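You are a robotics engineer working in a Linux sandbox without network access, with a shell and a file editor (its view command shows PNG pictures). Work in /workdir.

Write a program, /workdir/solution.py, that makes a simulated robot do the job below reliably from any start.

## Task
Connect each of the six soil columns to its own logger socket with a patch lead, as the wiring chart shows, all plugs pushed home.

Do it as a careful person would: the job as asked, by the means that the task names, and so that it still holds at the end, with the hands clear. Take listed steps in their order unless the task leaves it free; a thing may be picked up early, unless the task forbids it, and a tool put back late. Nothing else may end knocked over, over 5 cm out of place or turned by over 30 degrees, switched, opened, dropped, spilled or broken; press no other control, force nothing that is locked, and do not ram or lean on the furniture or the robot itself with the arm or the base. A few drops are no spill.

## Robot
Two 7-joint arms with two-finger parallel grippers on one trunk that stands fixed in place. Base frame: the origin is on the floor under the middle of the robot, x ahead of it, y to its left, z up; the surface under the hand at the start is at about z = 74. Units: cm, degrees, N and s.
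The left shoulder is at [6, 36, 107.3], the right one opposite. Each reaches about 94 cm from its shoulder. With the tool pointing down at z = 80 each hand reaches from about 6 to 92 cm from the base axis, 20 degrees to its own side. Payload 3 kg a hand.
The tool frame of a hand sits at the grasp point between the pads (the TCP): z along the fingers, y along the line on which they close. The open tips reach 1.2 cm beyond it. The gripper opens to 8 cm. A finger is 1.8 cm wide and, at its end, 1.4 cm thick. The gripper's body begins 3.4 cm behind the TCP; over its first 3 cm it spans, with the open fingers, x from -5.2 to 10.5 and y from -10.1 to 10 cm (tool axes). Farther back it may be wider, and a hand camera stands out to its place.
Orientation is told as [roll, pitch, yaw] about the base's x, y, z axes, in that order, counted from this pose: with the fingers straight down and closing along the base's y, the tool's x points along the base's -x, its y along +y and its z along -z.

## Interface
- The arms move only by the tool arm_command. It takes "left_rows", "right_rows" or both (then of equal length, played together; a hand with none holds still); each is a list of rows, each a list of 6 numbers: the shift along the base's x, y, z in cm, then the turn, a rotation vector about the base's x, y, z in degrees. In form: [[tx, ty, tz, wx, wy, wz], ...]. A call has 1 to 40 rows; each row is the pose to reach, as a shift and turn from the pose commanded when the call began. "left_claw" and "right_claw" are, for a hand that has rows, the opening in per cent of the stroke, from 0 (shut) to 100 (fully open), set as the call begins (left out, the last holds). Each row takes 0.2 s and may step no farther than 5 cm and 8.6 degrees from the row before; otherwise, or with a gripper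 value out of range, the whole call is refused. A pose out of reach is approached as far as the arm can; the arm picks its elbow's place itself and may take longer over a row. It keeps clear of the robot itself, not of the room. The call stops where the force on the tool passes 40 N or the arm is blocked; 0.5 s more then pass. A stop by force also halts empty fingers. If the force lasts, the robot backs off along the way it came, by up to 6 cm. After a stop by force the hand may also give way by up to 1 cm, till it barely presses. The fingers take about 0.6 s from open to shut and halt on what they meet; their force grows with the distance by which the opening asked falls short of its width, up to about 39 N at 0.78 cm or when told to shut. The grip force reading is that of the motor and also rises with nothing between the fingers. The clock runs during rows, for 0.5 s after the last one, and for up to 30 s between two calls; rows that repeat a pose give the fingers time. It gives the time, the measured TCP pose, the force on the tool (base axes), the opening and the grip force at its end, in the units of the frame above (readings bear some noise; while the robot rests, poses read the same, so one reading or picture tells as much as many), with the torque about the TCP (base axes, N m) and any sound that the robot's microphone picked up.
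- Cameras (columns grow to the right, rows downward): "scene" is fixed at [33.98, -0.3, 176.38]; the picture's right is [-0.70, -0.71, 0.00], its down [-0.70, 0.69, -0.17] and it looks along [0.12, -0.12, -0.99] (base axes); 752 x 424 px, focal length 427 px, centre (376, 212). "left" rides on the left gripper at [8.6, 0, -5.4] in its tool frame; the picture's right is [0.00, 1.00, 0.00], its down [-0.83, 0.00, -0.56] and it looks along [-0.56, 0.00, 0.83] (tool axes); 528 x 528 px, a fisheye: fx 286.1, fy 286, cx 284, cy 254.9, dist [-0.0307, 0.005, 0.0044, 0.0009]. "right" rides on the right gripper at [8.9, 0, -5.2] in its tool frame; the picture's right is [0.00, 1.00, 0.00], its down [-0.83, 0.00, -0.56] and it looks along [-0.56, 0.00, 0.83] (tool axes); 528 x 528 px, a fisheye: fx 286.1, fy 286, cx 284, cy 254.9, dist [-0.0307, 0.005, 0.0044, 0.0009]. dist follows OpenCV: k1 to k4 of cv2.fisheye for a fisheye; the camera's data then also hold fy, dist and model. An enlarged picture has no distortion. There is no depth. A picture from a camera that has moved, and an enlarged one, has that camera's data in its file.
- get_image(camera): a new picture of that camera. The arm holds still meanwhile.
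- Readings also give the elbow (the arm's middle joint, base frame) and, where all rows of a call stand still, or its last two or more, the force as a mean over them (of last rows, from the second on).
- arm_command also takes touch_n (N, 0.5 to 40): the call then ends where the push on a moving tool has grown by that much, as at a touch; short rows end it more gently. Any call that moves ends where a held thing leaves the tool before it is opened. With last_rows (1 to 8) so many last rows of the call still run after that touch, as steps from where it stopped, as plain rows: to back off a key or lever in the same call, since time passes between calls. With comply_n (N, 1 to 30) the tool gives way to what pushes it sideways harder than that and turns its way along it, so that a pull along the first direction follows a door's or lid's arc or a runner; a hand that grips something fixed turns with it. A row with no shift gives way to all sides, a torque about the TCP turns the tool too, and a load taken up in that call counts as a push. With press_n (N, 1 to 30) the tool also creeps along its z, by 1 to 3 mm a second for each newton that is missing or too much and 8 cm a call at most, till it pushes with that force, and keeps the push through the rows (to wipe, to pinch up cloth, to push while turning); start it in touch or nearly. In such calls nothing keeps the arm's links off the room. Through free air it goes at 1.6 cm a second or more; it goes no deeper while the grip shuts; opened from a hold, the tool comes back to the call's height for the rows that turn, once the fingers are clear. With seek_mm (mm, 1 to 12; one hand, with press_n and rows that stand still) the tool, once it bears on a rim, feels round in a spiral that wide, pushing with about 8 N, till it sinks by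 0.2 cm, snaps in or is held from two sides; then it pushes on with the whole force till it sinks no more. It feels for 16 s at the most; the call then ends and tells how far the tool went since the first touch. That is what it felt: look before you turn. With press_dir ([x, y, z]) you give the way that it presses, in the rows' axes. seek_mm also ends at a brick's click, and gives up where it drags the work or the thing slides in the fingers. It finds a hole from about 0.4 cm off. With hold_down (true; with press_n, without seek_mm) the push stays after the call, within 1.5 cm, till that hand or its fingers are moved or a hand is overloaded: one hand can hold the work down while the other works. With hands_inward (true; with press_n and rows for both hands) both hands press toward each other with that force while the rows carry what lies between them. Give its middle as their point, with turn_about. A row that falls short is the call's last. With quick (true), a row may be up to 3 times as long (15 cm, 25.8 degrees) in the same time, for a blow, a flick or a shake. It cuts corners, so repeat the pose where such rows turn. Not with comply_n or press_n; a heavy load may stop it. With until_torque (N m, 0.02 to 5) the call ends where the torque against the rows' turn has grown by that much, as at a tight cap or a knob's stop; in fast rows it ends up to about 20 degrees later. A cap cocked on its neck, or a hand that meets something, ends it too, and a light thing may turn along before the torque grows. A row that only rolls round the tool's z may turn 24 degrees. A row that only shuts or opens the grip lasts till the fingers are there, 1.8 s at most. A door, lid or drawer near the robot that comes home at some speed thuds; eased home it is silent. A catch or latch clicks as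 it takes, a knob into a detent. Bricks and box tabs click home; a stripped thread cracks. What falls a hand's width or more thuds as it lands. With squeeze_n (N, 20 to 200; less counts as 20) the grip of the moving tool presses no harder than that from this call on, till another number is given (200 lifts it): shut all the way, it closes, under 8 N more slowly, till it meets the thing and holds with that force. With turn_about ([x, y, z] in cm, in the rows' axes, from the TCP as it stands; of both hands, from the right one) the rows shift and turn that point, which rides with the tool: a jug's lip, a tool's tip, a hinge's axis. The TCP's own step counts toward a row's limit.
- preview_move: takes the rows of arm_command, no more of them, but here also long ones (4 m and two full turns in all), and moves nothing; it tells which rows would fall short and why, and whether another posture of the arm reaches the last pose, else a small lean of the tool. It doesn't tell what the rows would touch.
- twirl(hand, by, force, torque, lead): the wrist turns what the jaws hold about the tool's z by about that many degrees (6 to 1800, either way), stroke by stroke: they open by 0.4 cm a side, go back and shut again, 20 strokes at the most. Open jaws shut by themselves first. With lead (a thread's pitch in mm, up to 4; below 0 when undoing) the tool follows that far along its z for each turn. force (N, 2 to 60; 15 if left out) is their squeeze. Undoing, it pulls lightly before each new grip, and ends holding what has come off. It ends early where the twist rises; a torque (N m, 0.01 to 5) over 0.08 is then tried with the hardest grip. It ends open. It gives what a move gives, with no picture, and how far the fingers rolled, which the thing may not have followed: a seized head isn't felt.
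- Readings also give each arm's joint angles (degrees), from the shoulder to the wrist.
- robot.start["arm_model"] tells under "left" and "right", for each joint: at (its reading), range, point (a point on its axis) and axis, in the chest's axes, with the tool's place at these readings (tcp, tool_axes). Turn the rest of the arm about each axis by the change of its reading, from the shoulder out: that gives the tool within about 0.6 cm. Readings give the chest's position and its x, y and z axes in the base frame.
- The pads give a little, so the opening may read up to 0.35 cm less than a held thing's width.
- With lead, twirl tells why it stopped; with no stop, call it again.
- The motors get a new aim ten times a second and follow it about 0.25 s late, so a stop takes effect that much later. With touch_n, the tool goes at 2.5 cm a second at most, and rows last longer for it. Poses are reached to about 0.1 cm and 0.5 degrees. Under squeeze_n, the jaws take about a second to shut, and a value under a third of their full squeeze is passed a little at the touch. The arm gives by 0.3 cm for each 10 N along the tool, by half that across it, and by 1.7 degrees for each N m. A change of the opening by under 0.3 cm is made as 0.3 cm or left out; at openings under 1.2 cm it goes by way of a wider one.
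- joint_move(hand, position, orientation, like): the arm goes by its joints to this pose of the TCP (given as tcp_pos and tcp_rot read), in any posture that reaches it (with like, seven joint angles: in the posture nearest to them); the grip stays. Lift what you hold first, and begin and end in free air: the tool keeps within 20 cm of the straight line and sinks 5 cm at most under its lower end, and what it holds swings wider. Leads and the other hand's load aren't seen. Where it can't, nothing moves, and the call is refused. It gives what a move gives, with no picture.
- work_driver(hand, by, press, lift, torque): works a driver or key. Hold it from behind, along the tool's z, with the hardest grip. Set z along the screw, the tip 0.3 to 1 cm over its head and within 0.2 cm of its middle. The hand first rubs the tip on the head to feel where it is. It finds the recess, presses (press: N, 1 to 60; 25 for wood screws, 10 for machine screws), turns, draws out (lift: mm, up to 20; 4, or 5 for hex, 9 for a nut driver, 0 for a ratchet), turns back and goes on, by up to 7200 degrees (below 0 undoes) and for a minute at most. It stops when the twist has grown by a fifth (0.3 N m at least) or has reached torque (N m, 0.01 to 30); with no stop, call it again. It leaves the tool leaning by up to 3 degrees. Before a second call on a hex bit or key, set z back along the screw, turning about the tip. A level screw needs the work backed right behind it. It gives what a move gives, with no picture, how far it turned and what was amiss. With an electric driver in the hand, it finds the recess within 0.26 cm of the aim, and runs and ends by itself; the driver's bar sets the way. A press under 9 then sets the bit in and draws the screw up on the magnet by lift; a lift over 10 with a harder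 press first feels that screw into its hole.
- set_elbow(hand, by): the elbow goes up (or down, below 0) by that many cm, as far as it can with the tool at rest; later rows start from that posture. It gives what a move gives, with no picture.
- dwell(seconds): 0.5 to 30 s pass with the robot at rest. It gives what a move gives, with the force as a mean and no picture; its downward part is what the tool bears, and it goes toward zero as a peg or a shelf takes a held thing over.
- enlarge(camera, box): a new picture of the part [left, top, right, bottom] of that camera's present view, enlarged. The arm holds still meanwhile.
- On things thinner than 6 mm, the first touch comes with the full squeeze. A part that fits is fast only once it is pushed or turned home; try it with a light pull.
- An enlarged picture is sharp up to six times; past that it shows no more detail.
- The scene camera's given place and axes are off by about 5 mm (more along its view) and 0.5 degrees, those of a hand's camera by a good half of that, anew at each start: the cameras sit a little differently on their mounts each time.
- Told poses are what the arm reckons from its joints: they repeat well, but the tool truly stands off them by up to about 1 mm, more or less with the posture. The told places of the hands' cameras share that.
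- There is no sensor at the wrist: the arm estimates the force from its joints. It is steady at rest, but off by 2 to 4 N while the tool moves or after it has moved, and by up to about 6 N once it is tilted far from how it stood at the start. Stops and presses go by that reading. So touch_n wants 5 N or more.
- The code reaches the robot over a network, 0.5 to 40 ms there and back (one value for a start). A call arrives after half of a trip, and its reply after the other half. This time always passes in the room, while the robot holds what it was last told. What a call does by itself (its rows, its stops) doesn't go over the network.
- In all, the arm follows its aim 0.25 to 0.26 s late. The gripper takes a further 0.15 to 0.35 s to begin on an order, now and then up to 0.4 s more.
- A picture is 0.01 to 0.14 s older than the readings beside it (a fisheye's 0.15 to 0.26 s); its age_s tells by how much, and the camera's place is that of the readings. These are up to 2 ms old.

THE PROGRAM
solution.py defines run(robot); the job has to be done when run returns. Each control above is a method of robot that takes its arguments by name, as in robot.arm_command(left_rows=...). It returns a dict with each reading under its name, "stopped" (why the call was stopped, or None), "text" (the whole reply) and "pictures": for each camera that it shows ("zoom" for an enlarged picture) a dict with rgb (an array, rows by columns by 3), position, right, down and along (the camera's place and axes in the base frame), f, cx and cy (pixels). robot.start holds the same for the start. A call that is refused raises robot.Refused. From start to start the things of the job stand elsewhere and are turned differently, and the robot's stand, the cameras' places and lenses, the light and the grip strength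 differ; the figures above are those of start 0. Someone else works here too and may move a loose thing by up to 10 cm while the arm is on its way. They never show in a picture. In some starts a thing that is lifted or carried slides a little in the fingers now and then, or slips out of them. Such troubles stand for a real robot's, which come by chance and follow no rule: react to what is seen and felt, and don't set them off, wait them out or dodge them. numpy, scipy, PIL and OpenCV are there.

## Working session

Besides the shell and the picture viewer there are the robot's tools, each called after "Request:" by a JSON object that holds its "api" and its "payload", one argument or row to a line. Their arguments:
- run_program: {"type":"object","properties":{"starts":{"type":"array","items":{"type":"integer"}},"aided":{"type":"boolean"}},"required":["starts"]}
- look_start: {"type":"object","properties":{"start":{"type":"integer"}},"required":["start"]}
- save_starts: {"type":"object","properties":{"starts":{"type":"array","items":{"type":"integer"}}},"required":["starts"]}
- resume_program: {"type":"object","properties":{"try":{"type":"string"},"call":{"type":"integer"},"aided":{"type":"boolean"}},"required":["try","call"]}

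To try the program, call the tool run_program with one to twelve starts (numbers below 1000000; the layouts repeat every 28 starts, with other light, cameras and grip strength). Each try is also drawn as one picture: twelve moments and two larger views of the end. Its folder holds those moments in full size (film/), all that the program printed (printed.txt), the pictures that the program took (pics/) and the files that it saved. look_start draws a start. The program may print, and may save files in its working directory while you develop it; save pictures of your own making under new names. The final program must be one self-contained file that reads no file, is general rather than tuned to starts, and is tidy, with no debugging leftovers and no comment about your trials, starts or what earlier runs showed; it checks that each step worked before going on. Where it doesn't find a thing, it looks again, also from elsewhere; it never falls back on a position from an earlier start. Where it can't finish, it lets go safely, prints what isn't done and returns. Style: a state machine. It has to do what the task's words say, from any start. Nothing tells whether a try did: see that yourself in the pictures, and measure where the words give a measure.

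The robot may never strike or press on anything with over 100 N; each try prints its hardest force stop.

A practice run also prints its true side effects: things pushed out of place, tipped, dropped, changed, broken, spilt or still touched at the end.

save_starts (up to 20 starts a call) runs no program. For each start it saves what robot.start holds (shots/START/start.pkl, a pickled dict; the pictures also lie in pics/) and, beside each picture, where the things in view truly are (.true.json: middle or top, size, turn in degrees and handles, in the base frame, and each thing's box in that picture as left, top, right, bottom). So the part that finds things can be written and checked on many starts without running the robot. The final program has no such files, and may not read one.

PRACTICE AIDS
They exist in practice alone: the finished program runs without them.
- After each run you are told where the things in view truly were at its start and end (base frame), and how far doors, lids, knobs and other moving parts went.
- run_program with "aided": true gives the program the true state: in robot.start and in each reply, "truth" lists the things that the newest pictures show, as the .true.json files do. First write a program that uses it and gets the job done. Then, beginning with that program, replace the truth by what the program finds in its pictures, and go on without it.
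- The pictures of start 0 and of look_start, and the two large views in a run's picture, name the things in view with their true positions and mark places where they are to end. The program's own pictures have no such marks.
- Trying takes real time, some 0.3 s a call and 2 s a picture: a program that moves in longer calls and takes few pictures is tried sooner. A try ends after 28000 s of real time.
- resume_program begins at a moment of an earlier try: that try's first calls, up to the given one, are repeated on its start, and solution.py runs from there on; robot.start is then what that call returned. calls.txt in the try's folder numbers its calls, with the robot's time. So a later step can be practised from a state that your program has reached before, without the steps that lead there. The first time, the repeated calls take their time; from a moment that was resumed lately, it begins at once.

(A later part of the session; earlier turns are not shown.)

```bash
cd /workdir && ls && wc -l src/* && cat src/d_job.py
```

```text
ba0.pkl
build.py
dev.py
e1.py
e2.py
e3.py
e4.py
ed.py
first.pkl
fit0.npy
fit1.npy
gcl.py
gf.py
lay.py
lg.py
lib0.py
mont.py
mv0.py
o1
o2
off.py
pics
rig.pkl
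runs
sh.py
sh2.py
shots
solution.py
src
src_old1
src_old2
src_old3
src_run018
src_run019
st.py
start0
t1.py
t10.py
t11.py
t12.py
t13.py
t14.py
t15.py
t16.py
t17.py
t18.py
t19.py
t2.py
t20.py
t21.py
t22.py
t23.py
t24.py
t25.py
t26.py
t27.py
t28.py
t29.py
t3.py
t30.py
t31.py
t32.py
t33.py
t34.py
t35.py
t36.py
t37.py
t38.py
t39.py
t4.py
t5.py
t6.py
t7.py
t8.py
t9.py
v
  345 src/a_base.py
  186 src/b_rig.py
  260 src/c_map.py
  649 src/d_job.py
 1440 total


def grip_pose(plug, lift=0.15):
    """The hand's pose that takes a plug with the fingertips that far over its underside."""
    axis, rise = direction(plug.yaw, plug.pitch), tip_drop(GRIP_TILT) + lift - BODY_HALF_WIDTH
    return Pose(plug.xyz - GRIP_BACK * axis + rise * cross_axes(axis)[1], plug.yaw, GRIP_TILT + min(plug.pitch + 9.0, 0.0))


def cable_pose(spot, yaw, tilt):
    """The hand's pose that takes a cable with the fingertips on the bench."""
    return Pose(np.r_[spot.xyz[:2], BENCH_Z + tip_drop(tilt)], yaw, tilt)


def total_score(plugs):
    return sum(plug.score for plug in plugs)


def cable_gap(skew):
    """The opening that fits over a cable which runs at this angle to the fingers' faces."""
    return 1.4 + 2.0 * FINGER_HALF_WIDTH * np.tan(np.radians(abs(skew)))


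def finger_room(bench, plug, aside):
    """The cells that the open fingers sweep beside a plug, with the hand that far to its left."""
    middle = plug.xyz + aside * heading(plug.yaw + 90.0) - 0.3 * UP
    return (bench.patch(middle, plug.yaw, (-1.7, 0.5), OPEN_GAP / 2 + FINGER_THICKNESS + 0.1)
            & ~bench.patch(plug.xyz, plug.yaw, (-2.4, 1.6), 0.8, 0.6))


def best_aside(bench, plug):
    """How far to a plug's left the hand goes down so that the fingers keep off other things."""
    def trouble(aside):
        room = finger_room(bench, plug, aside)
        return 4.0 * bench.area(room & bench.bodies) + bench.area(room & bench.coloured) + 0.2 * abs(aside)

    return min((0.0, -0.35, 0.35), key=trouble)


def is_covered(bench, strands, plug):
    """Whether one of these strands lies over the plug's rear, or some other plug lies where a finger has to go."""
    over = strands & bench.patch(plug.xyz, plug.yaw, (-1.4, 0.5), 0.4, 0.3)
    return bench.area(over) > 0.2 or bench.area(bench.bodies & finger_room(bench, plug, best_aside(bench, plug))) > 0.3


class Job:
    """The state machine: each state does one step and returns the next state, or None at the end."""

    MAX_STEPS, MAX_TURNS, MAX_SETBACKS_PER_TURN, MAX_RESEATS = 400, 3, 6, 3

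    def __init__(self, robot):
        self.robot = robot
        self.hands = [Hand(robot, name) for name in SIDE]
        self.hand = self.hands[0]
        self.rig = None
        self.chart = {}  # column's socket -> logger socket
        self.wiring = {}  # lead's colour -> its two sockets, in working order
        self.plugged = {}  # socket -> colour of the plug that sits in it
        self.proud = {}  # socket -> how far its plug stands short of home
        self.home_marks = {}  # socket -> the hand that saw its plug home, and where
        self.reseats = Counter()
        self.lost_turns = Counter()  # lead's colour -> how often it was put off
        self.last_seen = {}  # lead's colour -> where along the bench it lay
        self.colour = self.socket = self.plug = self.bench = None
        self.loose = []  # the present lead's plugs that lie on the bench
        self.strands = None  # the cells of the map that show cables which may lie over them
        self.snapped = self.seated = False
        self.misses = Counter()  # hand -> its failed picks since the plug was last moved
        self.bad_spots = []
        self.setbacks = self.hauls = 0

    def run(self):
        state = self.calibrate
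        for _ in range(self.MAX_STEPS):
            try:
                state = state()
            except (Setback, self.robot.Refused) as trouble:
                print(f"Setback: {trouble}")
                state = self.recover if self.wiring else None
            if state is None:
                break
        self.finish()

    # Getting to know the rig

    def calibrate(self):
        for hand in self.hands:
            for shift in ([0, 0, 0], [-12, 0, 3], [0, 10 * hand.side, 0], [-8, 0, -8]):
                hand.move(hand.shifted(shift), gap=FULL_GAP)
                error, share = measure_mount(hand)
                if share > 0.55:
                    hand.mount_error = error
                    break
        return self.find_rig

    def find_rig(self):
        for ahead, aside in ((None, None), (58.0, 20.0), (66.0, 32.0), (48.0, 20.0)):
            for hand in self.hands if ahead else ():
                hand.travel(Pose(np.array([ahead, aside * hand.side, 110.0]), 0.0, 0.0))
            glimpse = find_logger([hand.look() for hand in self.hands])
            if glimpse:
                self.rig = find_logger([self.view_from(hand, glimpse.pose(-5.0, 10.0 * hand.side, 31.0, tilt=15.0))
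                                        for hand in self.hands[::-1]]) or glimpse
                return self.measure_rig
        raise Setback("the logger is not to be seen")

    def measure_rig(self):
        for u, w, places in ((-11.0, 10.0, (6.0, 24.0)), (-9.0, 8.0, (3.0, 15.0, 28.0)), (-13.0, 12.0, (9.0, 20.0, 31.0))):
            views = [self.view_from(hand, self.rig.pose(u, v * hand.side, w, tilt=15.0))
                     for hand in self.hands for v in places]
            rig = fit_rig(views, self.rig)
            if rig:
                self.rig = rig
                return self.read_chart
        raise Setback("the sockets are not to be seen")

    def read_chart(self):
        """Match each column's soil to a swatch on the chart, until two clear readings agree."""
        readings = Counter()
        for u, v, w in ((-4.0, 12.0, 31.0), (-3.0, 18.0, 34.0), (-5.0, 8.0, 28.0), (-2.0, 14.0, 36.0)):
            views = {hand.side: self.view_from(hand, self.rig.pose(u, v * hand.side, w, tilt=15.0))
                     for hand in self.hands[::-1]}
            soils = [soil_colour(views[np.sign(SOCKET_V[index])], self.rig, index) for index in COLUMN_SOCKETS]
            for view in views.values():
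                order, misfit, margin = match_soils(soils, read_swatches(view, self.rig))
                if misfit < 0.16 and margin > 0.08:
                    readings[order] += 1
            for order, count in readings.most_common(1):
                if count >= 2:
                    self.chart = dict(zip(COLUMN_SOCKETS, order))
                    return self.plan_wiring
        raise Setback("the wiring chart cannot be read")

    def plan_wiring(self):
        """Give each lead a column on its own side of the bench, and put the work in order.

        A connected lead bows out over the bench, so the side whose plugs reach into the middle goes first,
        and the shortest connection, which bows out farthest, goes last. The column's end comes before
        the logger's: the lead then swings about its bend and its other plug stays put.
        """
        maps, plugs = {}, {colour: [] for colour in LEAD_HUES}
        for v in (16.0, 30.0, 5.0):
            for hand in self.hands:
                bench = self.overview(v * hand.side, hand)
                for colour in LEAD_HUES:
                    found = bench.plugs(colour)[:2]
                    if total_score(found) > total_score(plugs[colour]):
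                        maps[colour], plugs[colour] = bench, found
            if all(total_score(found) > 1.0 for found in plugs.values()):
                break
        for colour in LEAD_HUES:
            self.last_seen[colour] = self.rig.local(maps[colour].middle(colour))[1] if colour in maps else 0.0
        leads = sorted(LEAD_HUES, key=self.last_seen.get)
        sides = {1: leads[3:], -1: leads[:3]}
        for side in sorted(sides, key=lambda side: min((side * self.rig.flat(plug.xyz).imag for colour in sides[side]
                                                        for plug in plugs[colour]), default=0.0)):
            inner, middle, outer = sorted((index for index in COLUMN_SOCKETS if SOCKET_V[index] * side > 0),
                                          key=lambda index: side * SOCKET_V[index])
            for colour, column in zip(self.order_leads(sides[side], maps, plugs, inner), (inner, outer, middle)):
                self.wiring[colour] = column, self.chart[column]
        self.last_seen = {colour: 0.7 * v for colour, v in self.last_seen.items()}
        return self.choose_lead

    def order_leads(self, colours, maps, plugs, first_socket):
        """From the rig outward, and upper leads before those under them. A lead that has to be moved off
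        the rig waits, if it can, until the next one has made room for it."""
        seen = [colour for colour in colours if colour in maps]
        queue = sorted(seen, key=lambda colour: -max(self.rig.flat(plug.xyz).real for plug in plugs[colour]))
        if queue and self.hugs_rig(plugs[queue[0]]):
            bends = [spot for spot in maps[queue[0]].trace(queue[0], plugs[queue[0]][0]) if abs(spot.length - LEAD_LENGTH / 2) < 1.0]
            if any(hand_clearance(self.rig, cable_pose(spot, self.rig.yaw, 18.0), [first_socket]) > 0.7 for spot in bends):
                queue[:2] = queue[1::-1]
        cover = {colour: maps[colour].crossings(colour, plugs[colour]) for colour in queue}
        order = []
        while queue:
            order.append(min(queue, key=lambda colour: any(len(cover[colour][other]) > len(cover[other][colour]) + 2
                                                           for other in queue)))
            queue.remove(order[-1])
        return order + [colour for colour in colours if colour not in maps]

    # Connecting a lead

    def choose_lead(self):
        if any(hand.heard_pop for hand in self.hands):
            self.inspect(self.plugged)
        for index in self.to_reseat():
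            self.colour, self.socket = self.plugged[index], index
            return self.reseat
        if self.setbacks >= self.MAX_SETBACKS_PER_TURN:
            self.wiring[self.colour] = self.wiring.pop(self.colour)
            self.lost_turns[self.colour] += 1
            self.start_afresh()
        for colour in self.to_connect():
            self.colour, self.socket = colour, self.open_sockets(colour)[0]
            return self.survey
        return self.check_all

    def survey(self):
        """Find the lead's loose plugs and decide whether one can be taken where it lies."""
        wanted, last, sightings = len(self.open_sockets(self.colour)), self.last_seen[self.colour], []
        for v in last + np.copysign(1.0, last) * np.array([0.0, 12.0, -15.0, -35.0]):
            bench = self.overview(np.clip(v, -32.0, 32.0))
            plugs = self.loose_plugs(bench)[:wanted]
            sightings.append((bench, plugs))
            if len(plugs) == wanted and plugs[-1].score > 0.55 - 0.07 * len(sightings):
                break
        self.bench, self.loose = max(sightings, key=lambda sighting: total_score(sighting[1]))
        if self.loose:
            self.last_seen[self.colour] = np.mean([self.rig.flat(plug.xyz).imag for plug in self.loose])
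        else:
            self.inspect({self.socket: self.colour})
            if self.socket in self.plugged:
                return self.choose_lead
        self.loose.sort(key=lambda plug: -self.rig.flat(plug.xyz).real)
        seated = [self.rig.seated_plug(index) for index in self.tethers()]
        self.strands = self.bench.others(self.colour) | self.bench.course(self.colour, seated, 0.7 * LEAD_LENGTH, 3)
        free = [plug for plug in self.loose if self.has_room(grip_pose(plug), 0.5)
                and not is_covered(self.bench, self.strands, plug) and self.hand_for(grip_pose(plug), self.home_pose(self.socket))]
        misses = sum(self.misses.values())
        if free and misses < 2 and (self.hauls or not self.is_hemmed_in()):
            self.plug = free[misses % len(free)]
            return self.pick
        return self.haul

    def pick(self):
        plug = self.plug
        hand = self.use(self.hand_for(grip_pose(plug), self.home_pose(self.socket)))
        self.misses[hand] += 1
        for _ in range(3):
            if not hand.travel(hand.unwound(Pose(plug.xyz + 8.0 * UP, plug.yaw, GRIP_TILT)), OPEN_GAP):
                raise Setback(f"the {self.colour} plug is out of the {hand.name} hand's reach")
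            bench = self.close_map(plug.xyz, 5.0)
            found = [other for other in self.loose_plugs(bench, pitches=PLUG_PITCHES) if np.linalg.norm(other.xyz - plug.xyz) < 2.5]
            if not found or found[0].score < 0.45:
                raise Setback(f"the {self.colour} plug is no longer where it was seen")
            turned, plug = abs(wrap(found[0].yaw - plug.yaw)), found[0]
            if turned < 20.0:
                break
        aside = best_aside(bench, plug)
        grip = grip_pose(plug, 0.48 if bench.area(bench.coloured & finger_room(bench, plug, aside)) > 0.1 else 0.15)
        self.grasp(Pose(grip.xyz + aside * heading(plug.yaw + 90.0), hand.yaw + wrap(plug.yaw - hand.yaw), grip.tilt),
                   "plug", (0.95, 1.3))
        self.draw_out(plug.yaw, GRIP_BACK)
        hand.hover(4.5)
        if snagged_finger(hand, held=self.colour):
            raise Setback(f"another lead has come up with the {self.colour} plug")
        return self.carry

    def carry(self):
        hand, rig, goal = self.hand, self.rig, SOCKET_V[self.socket]
        u, v, _ = rig.local(hand.xyz)
        hand.go(Pose(rig.point(min(u, -12.0), v, 11.0), hand.yaw, GRIP_TILT), rig.pose(-11.0, goal, 11.0, tilt=GRIP_TILT),
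                rig.pose(-7.5, goal, 9.5, tilt=GRIP_TILT), touch_n=GUARD_N)
        return self.insert

    def insert(self):
        """See how the plug sits in the fingers, level it, and feel its pin into the hole."""
        hand, rig, hole = self.hand, self.rig, self.rig.socket(self.socket)
        offset = GRIP_BACK * rig.inward - (tip_drop(GRIP_TILT) + 0.25 - BODY_HALF_WIDTH) * UP
        tilt = GRIP_TILT
        for _ in range(4):
            hand.go(Pose(hole - 5.0 * rig.inward - offset, rig.yaw, tilt), step=2.0, touch_n=GUARD_N)
            view = hand.look_closely(hand.xyz + offset, 55)
            (along, rise, pitch), match = fit_plug(view, hand.white, self.colour, hand.xyz + offset, hand.yaw)
            if match < 0.25 or hand.gap < 0.9:
                raise Setback(f"the {self.colour} plug does not sit in the fingers")
            offset = offset + along * rig.inward + rise * UP
            correction = np.clip(tilt - pitch, 16.0, 34.0) - tilt if abs(pitch) > 4.0 else 0.0
            if abs(pitch + correction) > 7.0:
                raise Setback(f"the {self.colour} plug has turned in the fingers")
< truncated lines 352-482 >
...ged.values())

    def home_pose(self, index, short=0.0):
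        """The hand's pose that holds a plug in this socket, that far short of home."""
        return grip_pose(self.rig.seated_plug(index, short))

    def has_room(self, pose, margin, gap=3.0):
        return hand_clearance(self.rig, pose, self.plugged, gap) > margin

    def hand_for(self, *poses, bias=6.0):
        """The hand that gets to all these poses most easily, with a bias to the working one; or None."""
        able = [hand for hand in self.hands if hand.strain(*poses) < OUT_OF_REACH]
        return min(able, default=None,
                   key=lambda hand: hand.strain(*poses) + 15.0 * self.misses[hand] - bias * (hand is self.hand))

    def use(self, hand):
        """Make this the working hand, with the other one out of the way."""
        for other in self.hands:
            if other is not hand:
                other.park()
        self.hand = hand
        return hand

    def view_from(self, hand, pose):
        self.use(hand).travel(pose)
        return hand.look()

    def overview(self, v, hand=None):
        pose = self.rig.pose(-14.0, v, 26.0, tilt=-15.0)
        hand = self.use(hand or self.hand_for(pose, bias=20.0) or self.hand)
        hand.retire(pose)
        view = hand.look()
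        hand.white = bench_colour(view, self.rig)
        return BenchMap(view, self.rig, hand.white, (-33.0, 0.3), (max(v - 36.0, -52.0), min(v + 36.0, 52.0)), 0.1)

    def close_map(self, point, reach):
        u, v, _ = self.rig.local(point)
        view = self.hand.look_closely(point, 22.0 * reach)
        return BenchMap(view, self.rig, self.hand.white, (u - reach, min(u + reach, 1.0)), (v - reach, v + reach), 0.05)

    def loose_plugs(self, bench, **options):
        seated = [bench.cell_of(self.rig.seated_plug(index).xyz) for index in self.tethers()]
        return [plug for plug in bench.plugs(self.colour, **options)
                if all(np.linalg.norm(bench.cell_of(plug.xyz) - cell) * bench.cell > 2.0 for cell in seated)]

    def grasp(self, grip, part, widths):
        hand = self.hand
        if self.socket not in self.plugged and not self.has_room(grip, 0.15):
            raise Setback(f"there is no room for the hand at the {self.colour} {part}")
        hand.go(grip._replace(xyz=grip.xyz + 3.0 * UP))
        if hand.move(grip._replace(xyz=grip.xyz + 0.4 * UP), step=0.5, touch_n=7.0):
            hand.move(grip, step=0.1, touch_n=7.0)
        if hand.xyz[2] > grip.xyz[2] + 0.35:
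            raise Setback("the fingers met something on the way down")
        hand.set_gap(0.0)
        if not widths[0] < hand.gap < widths[1]:
            raise Setback(f"the fingers closed to {hand.gap} cm, not on the {self.colour} {part} alone")

    def draw_out(self, yaw, length):
        """Pull a plug that is held that far behind its middle back from under any cable that crosses it."""
        hand, bench, length = self.hand, self.bench, length + BODY_HALF_LENGTH + PIN_LENGTH
        ahead = bench.patch(np.r_[hand.xyz[:2], BENCH_Z + BODY_HALF_WIDTH], yaw, (0.5, length), 0.5)
        back = hand.shifted(0.7 * UP - min(length, 9.0) * heading(yaw))
        if bench.area(ahead & self.strands) > 0.1 and self.has_room(back, 0.3):
            hand.go(back, touch_n=GUARD_N)

    def slacken(self):
        """Give way to whatever has stopped the working hand, keeping in front of the rig."""
        hand = self.hand
        pull = hand.force * [1.0, 1.0, 0.0]
        u, v, w = self.rig.local(hand.xyz + 7.0 * pull / max(np.linalg.norm(pull), 4.0))
        if hand.stopped and w > 4.0:
            hand.move(Pose(self.rig.point(np.clip(u, -26.0, -13.0), v, w), hand.yaw, hand.tilt), touch_n=GUARD_N)

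    def let_go(self):
        """Lay down whatever the working hand carries and lift the fingers free. They open as wide as
        there is room for, or a springy cable would stay on the ledge over a pad."""
        hand = self.hand
        if hand.shut and self.rig.local(hand.xyz)[2] > 3.5 and self.socket not in self.plugged:
            self.come_down(13.0)
        elif self.rig.local(hand.xyz)[2] < 3.0:
            hand.hover(RELEASE_HEIGHT)
        for _ in range(4):
            if hand.shut or hand.xyz[2] < BENCH_Z + 10.0:
                hand.set_gap(next((gap for gap in (FULL_GAP, 5.5, 3.5) if self.has_room(hand.pose, 0.1, gap)), OPEN_GAP))
                hand.hover(11.0)
            outward = snagged_finger(hand) * hand.axes[:, 1]
            if not outward.any():
                return
            self.come_down(14.0 + 6.0 * max(outward @ self.rig.inward, 0.0))
            hand.set_gap(FULL_GAP)
            hand.move(hand.shifted(6.0 * outward), touch_n=GUARD_N)
        raise Setback(f"a cable hangs on the {hand.name} hand")

    def come_down(self, distance):
        """Lower the working hand to just over the bench, at least that far in front of the rig."""
        hand = self.hand
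        u, v, w = self.rig.local(hand.xyz)
        hand.move(Pose(self.rig.point(np.clip(u, -26.0, -distance), np.clip(v, -38.0, 38.0), w), hand.yaw, hand.tilt),
                  touch_n=GUARD_N)
        hand.hover(RELEASE_HEIGHT)

    def inspect(self, expected, known_home=False):
        """Look at these sockets from above and note whether the expected plugs are in them and home.

        A plug that has just snapped in and borne on its seat is home; where it shows is the mark for later looks.
        """
        for index in sorted(expected, key=lambda index: (self.inspector(index) is not self.hand, SOCKET_V[index])):
            colour, hand = expected[index], self.use(self.inspector(index))
            reading = self.shortfall(index, colour)
            self.plugged.pop(index, None)
            self.proud.pop(index, None)
            if reading is None:
                continue
            self.plugged[index] = colour
            if known_home and abs(reading) < 0.5:
                self.home_marks[index] = hand, reading
            usual = np.median([mark for _, mark in self.home_marks.values()] or [0.0])
            short = reading - max(usual, self.home_marks.get(index, (hand, usual))[1])
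            if short > 0.2:
                self.proud[index] = short
        if expected is self.plugged:
            for hand in self.hands:
                hand.heard_pop = False

    def inspector(self, index):
        if index in self.home_marks:
            return self.home_marks[index][0]
        return self.hand_for(self.rig.pose(-5.0, SOCKET_V[index], 18.0), bias=40.0) or self.hand

    def shortfall(self, index, colour):
        """How far the plug in this socket shows short of home, or None if no such plug shows there."""
        hand, middle = self.hand, self.rig.seated_plug(index).xyz
        for u, aside in ((-5.0, 0.0), (-4.0, 4.0), (-4.0, -4.0)):
            hand.travel(self.rig.pose(u, SOCKET_V[index] + aside, 18.0))
            view = hand.look_closely(middle, 60)
            bench = BenchMap(view, self.rig, hand.white, (-6.0, 1.0), SOCKET_V[index] + np.array([-2.5, 2.5]), 0.05, SOCKET_W)
            for plug in bench.plugs(colour):
                along, across, _ = (middle - plug.xyz) @ self.rig.axes
                if abs(across) < 0.5 and abs(wrap(plug.yaw - self.rig.yaw)) < 15.0 and -0.5 < along < 1.8:
                    return along
        return None

    def cable_traces(self):
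        """The present lead's cable, as spots counted from a loose plug; the trace to prefer comes first."""
        bench = self.bench
        traces = [bench.trace(self.colour, plug) for plug in self.loose]
        for index in self.tethers():
            spots = bench.trace(self.colour, self.rig.seated_plug(index))
            traces.append([Spot(spot.xyz, spot.yaw + 180.0, LEAD_LENGTH - spot.length) for spot in spots[::-1]])
        if not self.loose:
            traces += [bench.trace(self.colour, plug) for plug in self.loose_plugs(bench, least_score=0.0)[:2]]
        return filter(None, traces)

    def choose_cable_grip(self):
        """Where and how to take the cable: at the very tip of its bend, which moves the whole lead and keeps
        its plugs apart, or else close behind one plug."""
        bench, hemmed_in, best_cost, best = self.bench, self.is_hemmed_in(), np.inf, None
        for rank, spots in enumerate(self.cable_traces()):
            for spot, clutter in zip(spots, bench.clutter(self.colour, spots)):
                if not 4.2 < spot.length < 30.0 or self.rig.flat(spot.xyz).real < -30.0:
                    continue
                by_bend = spot.length > 20.0 and len(self.loose) == 2
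                toll = 15.0 * sum(np.linalg.norm((spot.xyz - bad)[:2]) < 2.0 for bad in self.bad_spots)
                toll += 12.0 * any(spot is last for last in spots[-2:] + spots[:2])
                for skew in (0.0, -20.0, 20.0, -35.0, 35.0):
                    yaw = spot.yaw + skew
                    if by_bend:
                        trailing = bearing(sum(plug.xyz - spot.xyz for plug in self.loose))
                        cost = (0.15 * abs(abs(wrap(yaw - trailing)) - 95.0) + 0.3 * abs(spot.length - LEAD_LENGTH / 2)
                                + 5.0 * (self.hauls - 1))
                    else:
                        trailing, cost = yaw, spot.length + 5.0 * rank + 10.0 * hemmed_in
                    in_way = bench.area((np.abs(clutter @ heading(yaw)) < FINGER_HALF_WIDTH + 0.2) & (
                        np.abs(clutter @ heading(yaw + 90.0)) < cable_gap(skew) / 2 + FINGER_THICKNESS + 0.2))
                    cost += toll + 0.15 * abs(skew) + min(200.0 * in_way, 30.0) + 20.0 * in_way
                    for tilt, flip, hand in product((0.0, 10.0, 18.0), (0.0, 180.0), self.hands):
                        if cost + 0.2 * tilt >= best_cost:
                            break
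                        pose = hand.unwound(cable_pose(spot, yaw + flip, tilt))
                        total = cost + 0.2 * tilt + 0.3 * (hand.strain(pose) - 50.0) + 0.02 * abs(hand.twist(pose))
                        if total < best_cost and hand.strain(pose) < OUT_OF_REACH and self.has_room(pose, 0.5):
                            best_cost, best = total, CableGrip(hand, pose, cable_gap(skew), spot, trailing)
        if best is None:
            raise Setback(f"there is no place to take the {self.colour} cable")
        return best

    def choose_laying(self, grip, spot, trailing):
        """The poses between which the working hand descends to lay the trailing plug on bare bench,
        well off the rig, and so that the lead's bend neither hangs over the edge nor strains at its socket."""
        bench, rig, hand, tethers = self.bench, self.rig, self.hand, self.tethers()
        length, whole = min(spot.length, LEG_LENGTH + 2.0), spot.length > 20.0 and not tethers
        u, v, yaw = (axis.ravel() for axis in np.meshgrid(
            np.arange(-26.0, -10.0, 1.25), np.arange(-38.0, 38.1, 2.0), np.arange(-120.0, 120.1, 15.0)))
        place, way, turn = u + 1j * v, np.exp(1j * np.radians(yaw)), wrap(rig.yaw + yaw - trailing)
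        held, bend, socket = place - length * way, place - LEG_LENGTH * way, 1j * SOCKET_V[(tethers or [self.socket])[0]]
        others, elbow_room = bench.others(self.colour), 7.0 + 10.0 * np.sin(np.radians(np.minimum(np.abs(yaw) + 15.0, 90.0)))

        def crowding(places):
            return (0.9 * np.maximum(places.real + elbow_room, 0.0) + 0.5 * np.maximum(-24.0 - places.real, 0.0)
                    - 0.6 * np.minimum(bench.clearance(others, places), 3.0)
                    - 0.8 * np.minimum(bench.clearance(bench.bodies & (others | (not whole)), places), 7.0))

        cost = np.max([crowding(place + 1j * aside * way) for aside in ((-3.0, 3.0) if whole else (0.0,))], axis=0)
        cost += (0.6 if tethers else 0.3) * np.maximum(np.abs(bend - socket) - 23.0, 0.0)
        cost += 0.15 * np.maximum(15.0 - np.abs(bend - socket), 0.0)
        cost += 0.6 * (np.abs(bend.real - np.clip(bend.real, -29.0, -7.0)) + np.abs(bend.imag - np.clip(bend.imag, -46.0, 42.0)))
        cost += 0.0 if whole else 0.12 * np.abs(bend - rig.flat(spot.xyz - (LEG_LENGTH - length) * heading(trailing)))
        cost += 0.03 * np.abs(held - rig.flat(spot.xyz)) + 0.008 * np.abs(turn)
        cost += 2.0 * sum(np.abs(place - rig.flat(bad)) < 3.0 for bad in self.bad_spots)
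        slack = LEAD_LENGTH - length - 4.0 if tethers else np.inf
        height = np.minimum(length + 4.0, SOCKET_W + np.sqrt(np.maximum(slack ** 2 - np.abs(place - socket) ** 2, 12.0)))
        cost += 0.3 * np.maximum(length + 3.0 - height, 0.0)
        cost += np.maximum(np.maximum(np.abs(place - socket), np.abs(held - socket)) - slack, 0.0)
        cost[(held.real < -30.0) | (np.abs(held.imag + 1.5) > 46.5) | (np.abs(hand.twist(grip) + turn) > 160.0)] = np.inf
        home, best = self.home_pose(self.socket), (np.inf,)
        for k in np.argsort(cost):
            if cost[k] >= best[0]:
                break
            start = Pose(rig.point(u[k], v[k], height[k]), grip.yaw + turn[k], grip.tilt)
            end = start._replace(xyz=rig.point(held[k].real, held[k].imag, RELEASE_HEIGHT + tip_drop(grip.tilt)))
            pick = grip_pose(Plug(rig.point(u[k], v[k], BODY_HALF_WIDTH), rig.yaw + yaw[k]))
            strain = hand.strain(start, end) + min(other.strain(pick, home) for other in self.hands)
            if cost[k] + 0.1 * (strain - 100.0) < best[0] and strain < OUT_OF_REACH and self.has_room(end, 2.0):
                best = cost[k] + 0.1 * (strain - 100.0), start, end
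        if len(best) == 1:
            raise Setback(f"there is no place to lay the {self.colour} plug")
        return best[1:]

    def locate_cable(self, grip, gap, spot):
        """Where a spot of the cable truly is, from two close views: it may stand well off the bench."""
        hand, across = self.hand, heading(spot.yaw + 90.0)
        heights, offsets = np.meshgrid(np.arange(0.2, 6.1, 0.15), np.arange(-1.2, 1.21, 0.05))
        places = self.bench.in_line(spot.xyz, BENCH_Z + heights.reshape(-1, 1)) + offsets.reshape(-1, 1) * across
        stretches = places[:, None] + np.linspace(-0.7, 0.7, 8)[:, None] * heading(spot.yaw)
        support = np.ones(len(places))
        for aside in (-np.copysign(4.5, across @ self.rig.inward), 0.0):
            if not hand.travel(grip._replace(xyz=grip.xyz + 8.0 * UP + aside * across), gap):
                raise Setback(f"the {self.colour} cable is out of the {hand.name} hand's reach")
            bench = self.close_map(spot.xyz, 7.0)
            cable = cv2.GaussianBlur(bench.leads[self.colour].astype(np.float32), (0, 0), 0.15 / bench.cell)
            support *= sample(cable, bench.cell_of(stretches)).mean(axis=1)
        best = np.argmax(np.sqrt(support) - 0.04 * heights.ravel() - 0.1 * np.abs(offsets.ravel()))
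        if support[best] < 0.12:
            raise Setback(f"the {self.colour} cable is no longer where it was seen")
        return places[best]


def run(robot):
    Job(robot).run()
```

```bash
cd /workdir && sed -n 200,400p src/d_job.py
```

```text
        for v in last + np.copysign(1.0, last) * np.array([0.0, 12.0, -15.0, -35.0]):
            bench = self.overview(np.clip(v, -32.0, 32.0))
            plugs = self.loose_plugs(bench)[:wanted]
            sightings.append((bench, plugs))
            if len(plugs) == wanted and plugs[-1].score > 0.55 - 0.07 * len(sightings):
                break
        self.bench, self.loose = max(sightings, key=lambda sighting: total_score(sighting[1]))
        if self.loose:
            self.last_seen[self.colour] = np.mean([self.rig.flat(plug.xyz).imag for plug in self.loose])
        else:
            self.inspect({self.socket: self.colour})
            if self.socket in self.plugged:
                return self.choose_lead
        self.loose.sort(key=lambda plug: -self.rig.flat(plug.xyz).real)
        seated = [self.rig.seated_plug(index) for index in self.tethers()]
        self.strands = self.bench.others(self.colour) | self.bench.course(self.colour, seated, 0.7 * LEAD_LENGTH, 3)
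        free = [plug for plug in self.loose if self.has_room(grip_pose(plug), 0.5)
                and not is_covered(self.bench, self.strands, plug) and self.hand_for(grip_pose(plug), self.home_pose(self.socket))]
        misses = sum(self.misses.values())
        if free and misses < 2 and (self.hauls or not self.is_hemmed_in()):
            self.plug = free[misses % len(free)]
            return self.pick
        return self.haul

    def pick(self):
        plug = self.plug
        hand = self.use(self.hand_for(grip_pose(plug), self.home_pose(self.socket)))
        self.misses[hand] += 1
        for _ in range(3):
            if not hand.travel(hand.unwound(Pose(plug.xyz + 8.0 * UP, plug.yaw, GRIP_TILT)), OPEN_GAP):
                raise Setback(f"the {self.colour} plug is out of the {hand.name} hand's reach")
            bench = self.close_map(plug.xyz, 5.0)
            found = [other for other in self.loose_plugs(bench, pitches=PLUG_PITCHES) if np.linalg.norm(other.xyz - plug.xyz) < 2.5]
            if not found or found[0].score < 0.45:
                raise Setback(f"the {self.colour} plug is no longer where it was seen")
            turned, plug = abs(wrap(found[0].yaw - plug.yaw)), found[0]
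            if turned < 20.0:
                break
        aside = best_aside(bench, plug)
        grip = grip_pose(plug, 0.48 if bench.area(bench.coloured & finger_room(bench, plug, aside)) > 0.1 else 0.15)
        self.grasp(Pose(grip.xyz + aside * heading(plug.yaw + 90.0), hand.yaw + wrap(plug.yaw - hand.yaw), grip.tilt),
                   "plug", (0.95, 1.3))
        self.draw_out(plug.yaw, GRIP_BACK)
        hand.hover(4.5)
        if snagged_finger(hand, held=self.colour):
            raise Setback(f"another lead has come up with the {self.colour} plug")
        return self.carry

    def carry(self):
        hand, rig, goal = self.hand, self.rig, SOCKET_V[self.socket]
        u, v, _ = rig.local(hand.xyz)
        hand.go(Pose(rig.point(min(u, -12.0), v, 11.0), hand.yaw, GRIP_TILT), rig.pose(-11.0, goal, 11.0, tilt=GRIP_TILT),
                rig.pose(-7.5, goal, 9.5, tilt=GRIP_TILT), touch_n=GUARD_N)
        return self.insert

    def insert(self):
        """See how the plug sits in the fingers, level it, and feel its pin into the hole."""
        hand, rig, hole = self.hand, self.rig, self.rig.socket(self.socket)
        offset = GRIP_BACK * rig.inward - (tip_drop(GRIP_TILT) + 0.25 - BODY_HALF_WIDTH) * UP
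        tilt = GRIP_TILT
        for _ in range(4):
            hand.go(Pose(hole - 5.0 * rig.inward - offset, rig.yaw, tilt), step=2.0, touch_n=GUARD_N)
            view = hand.look_closely(hand.xyz + offset, 55)
            (along, rise, pitch), match = fit_plug(view, hand.white, self.colour, hand.xyz + offset, hand.yaw)
            if match < 0.25 or hand.gap < 0.9:
                raise Setback(f"the {self.colour} plug does not sit in the fingers")
            offset = offset + along * rig.inward + rise * UP
            correction = np.clip(tilt - pitch, 16.0, 34.0) - tilt if abs(pitch) > 4.0 else 0.0
            if abs(pitch + correction) > 7.0:
                raise Setback(f"the {self.colour} plug has turned in the fingers")
            if abs(correction) > 1.0:
                tilt += correction
                offset = Rotation.from_rotvec(-correction * rig.leftward, degrees=True).apply(offset)
                continue
            to_tip = offset + (BODY_HALF_LENGTH + PIN_LENGTH) * direction(rig.yaw, pitch)
            hand.go(Pose(hole - 0.7 * rig.inward - to_tip, rig.yaw, tilt), step=1.0, touch_n=GUARD_N)
            reply = hand.command([[0.0] * 6] * 5, press_n=SEEK_N, press_dir=rig.inward.tolist(), seek_mm=6)
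            self.snapped = heard(reply, "snap")
            if self.snapped or rig.local(hand.xyz + to_tip)[0] > 0.5:
                return self.push_home
        raise Setback(f"the {self.colour} plug does not go in")

    def push_home(self):
        """Push harder and harder until the plug has snapped in and bears on its seat; then ease off.

        The aim allows for the arm's uneven give, which would else load the pin sideways and jam it.
        """
        hand, inward = self.hand, self.rig.inward
        start = aim = hand.xyz
        for push in PUSHES_N:
            goal = hand.xyz + hand.give(push * inward)
            reply = hand.command([[*(share * (goal - aim)).tolist(), 0.0, 0.0, 0.0] for share in np.linspace(0.125, 1.0, 8)])
            aim = hand.xyz if hand.stopped else goal
            self.snapped |= heard(reply, "snap")
            self.seated = self.snapped and hand.force @ inward < -SEATED_N
            if self.seated or (hand.xyz - start) @ inward < -0.5:
                break
        hand.command([[*(hand.xyz + 0.08 * inward - aim).tolist(), 0.0, 0.0, 0.0]] * 3)
        return self.release

    def release(self):
        self.plugged[self.socket] = self.colour
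        self.let_go()
        self.inspect({self.socket: self.colour}, known_home=self.seated)
        if self.socket not in self.plugged:
            raise Setback(f"the {self.colour} plug did not stay in its socket")
        self.start_afresh()
        return self.choose_lead

    def reseat(self):
        """Take hold again of a plug that stands short of home."""
        self.reseats[self.socket] += 1
        self.snapped = False
        grip = self.home_pose(self.socket, self.proud[self.socket])
        hand = self.use(self.hand_for(grip) or self.hand)
        if not hand.travel(grip._replace(xyz=grip.xyz + 6.0 * UP), OPEN_GAP):
            raise Setback(f"the {self.colour} plug is out of the {hand.name} hand's reach")
        self.grasp(grip, "seated plug", (0.95, 1.75))
        return self.push_home

    def haul(self):
        """Take the lead by its cable and lay an awkward plug, or both, down where the hand can get at it."""
        self.setbacks += 0.5
        self.hauls += 1
        if self.loose:
            self.last_seen[self.colour] = self.rig.flat(self.bench.middle(self.colour)).imag
        hand, grip, gap, spot, trailing = self.choose_cable_grip()
        self.bad_spots.append(spot.xyz)
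        self.use(hand)
        start, end = self.choose_laying(grip, spot, trailing)
        place = self.locate_cable(grip, gap, spot)
        self.grasp(grip._replace(xyz=np.r_[place[:2], max(BENCH_Z + 0.03, place[2] - 0.75) + tip_drop(grip.tilt)]),
                   "cable", (0.1, 0.6))
        if spot.length < 10.0:
            self.draw_out(spot.yaw, spot.length)
        u, v, _ = self.rig.local(hand.xyz)
        heights = [8.0] if self.tethers() else [8.0, start.xyz[2] - BENCH_Z]
        hand.go(hand.shifted(4.0 * UP), *(Pose(self.rig.point(min(u, -12.0), v, w), grip.yaw, grip.tilt) for w in heights),
                start, touch_n=GUARD_N)
        self.last_seen[self.colour] = self.rig.flat(start.xyz).imag
        self.bad_spots.append(start.xyz)
        self.misses.clear()
        hand.move(end, touch_n=GUARD_N)
        self.slacken()
        self.let_go()
        return self.choose_lead

    # Checking and ending

    def check_all(self):
        self.inspect(self.plugged)
        return self.choose_lead if self.to_connect() or self.to_reseat() else None

    def recover(self):
        self.setbacks += 1
        self.slacken()
        self.let_go()
        return self.choose_lead

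    def finish(self):
        for step in ([self.let_go] if self.wiring else []) + [hand.park for hand in self.hands]:
            try:
                step()
            except (Setback, self.robot.Refused) as trouble:
                print(f"Setback: {trouble}")
        home = self.plugged.keys() - self.proud.keys()
        undone = [index - 5 for index in COLUMN_SOCKETS if not {index, self.chart.get(index)} <= home]
        print(f"Not connected: columns {undone}, counted from the left." if undone else "All six columns are connected.")

    # Helpers

    def start_afresh(self):
        self.setbacks, self.hauls, self.bad_spots = 0, 0, []
        self.misses.clear()

    def open_sockets(self, colour):
        return [index for index in self.wiring[colour] if index not in self.plugged]

    def to_connect(self):
        return [colour for colour in self.wiring if self.open_sockets(colour) and self.lost_turns[colour] < self.MAX_TURNS]

    def to_reseat(self):
        return [index for index in self.proud if self.reseats[index] < self.MAX_RESEATS]

    def tethers(self):
        """The sockets that hold the present lead."""
        return [index for index, colour in self.plugged.items() if colour == self.colour]

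    def hugs_rig(self, plugs):
        return any(self.rig.flat(plug.xyz).real > -12.0 and not self.has_room(grip_pose(plug), 0.5) for plug in plugs)

    def is_hemmed_in(self):
        """Whether the present lead is all loose and lies too close to the rig for the hand, or so far under
        a connected lead that a carried plug would wind it round that one."""
        if self.tethers() or not self.loose:
            return False
        bench, crossings = self.bench, self.bench.crossings(self.colour, self.loose)
        on_plugs = self.strands & np.any([bench.patch(plug.xyz, plug.yaw, (-2.4, 2.2), 0.4) for plug in self.loose], axis=0)
        return self.hugs_rig(self.loose) or any(
            np.count_nonzero(crossings[colour][:, 0] > -18.5) > 2 or bench.area(on_plugs & bench.leads[colour]) > 0.15
            for colour in self.plugged.values())
```

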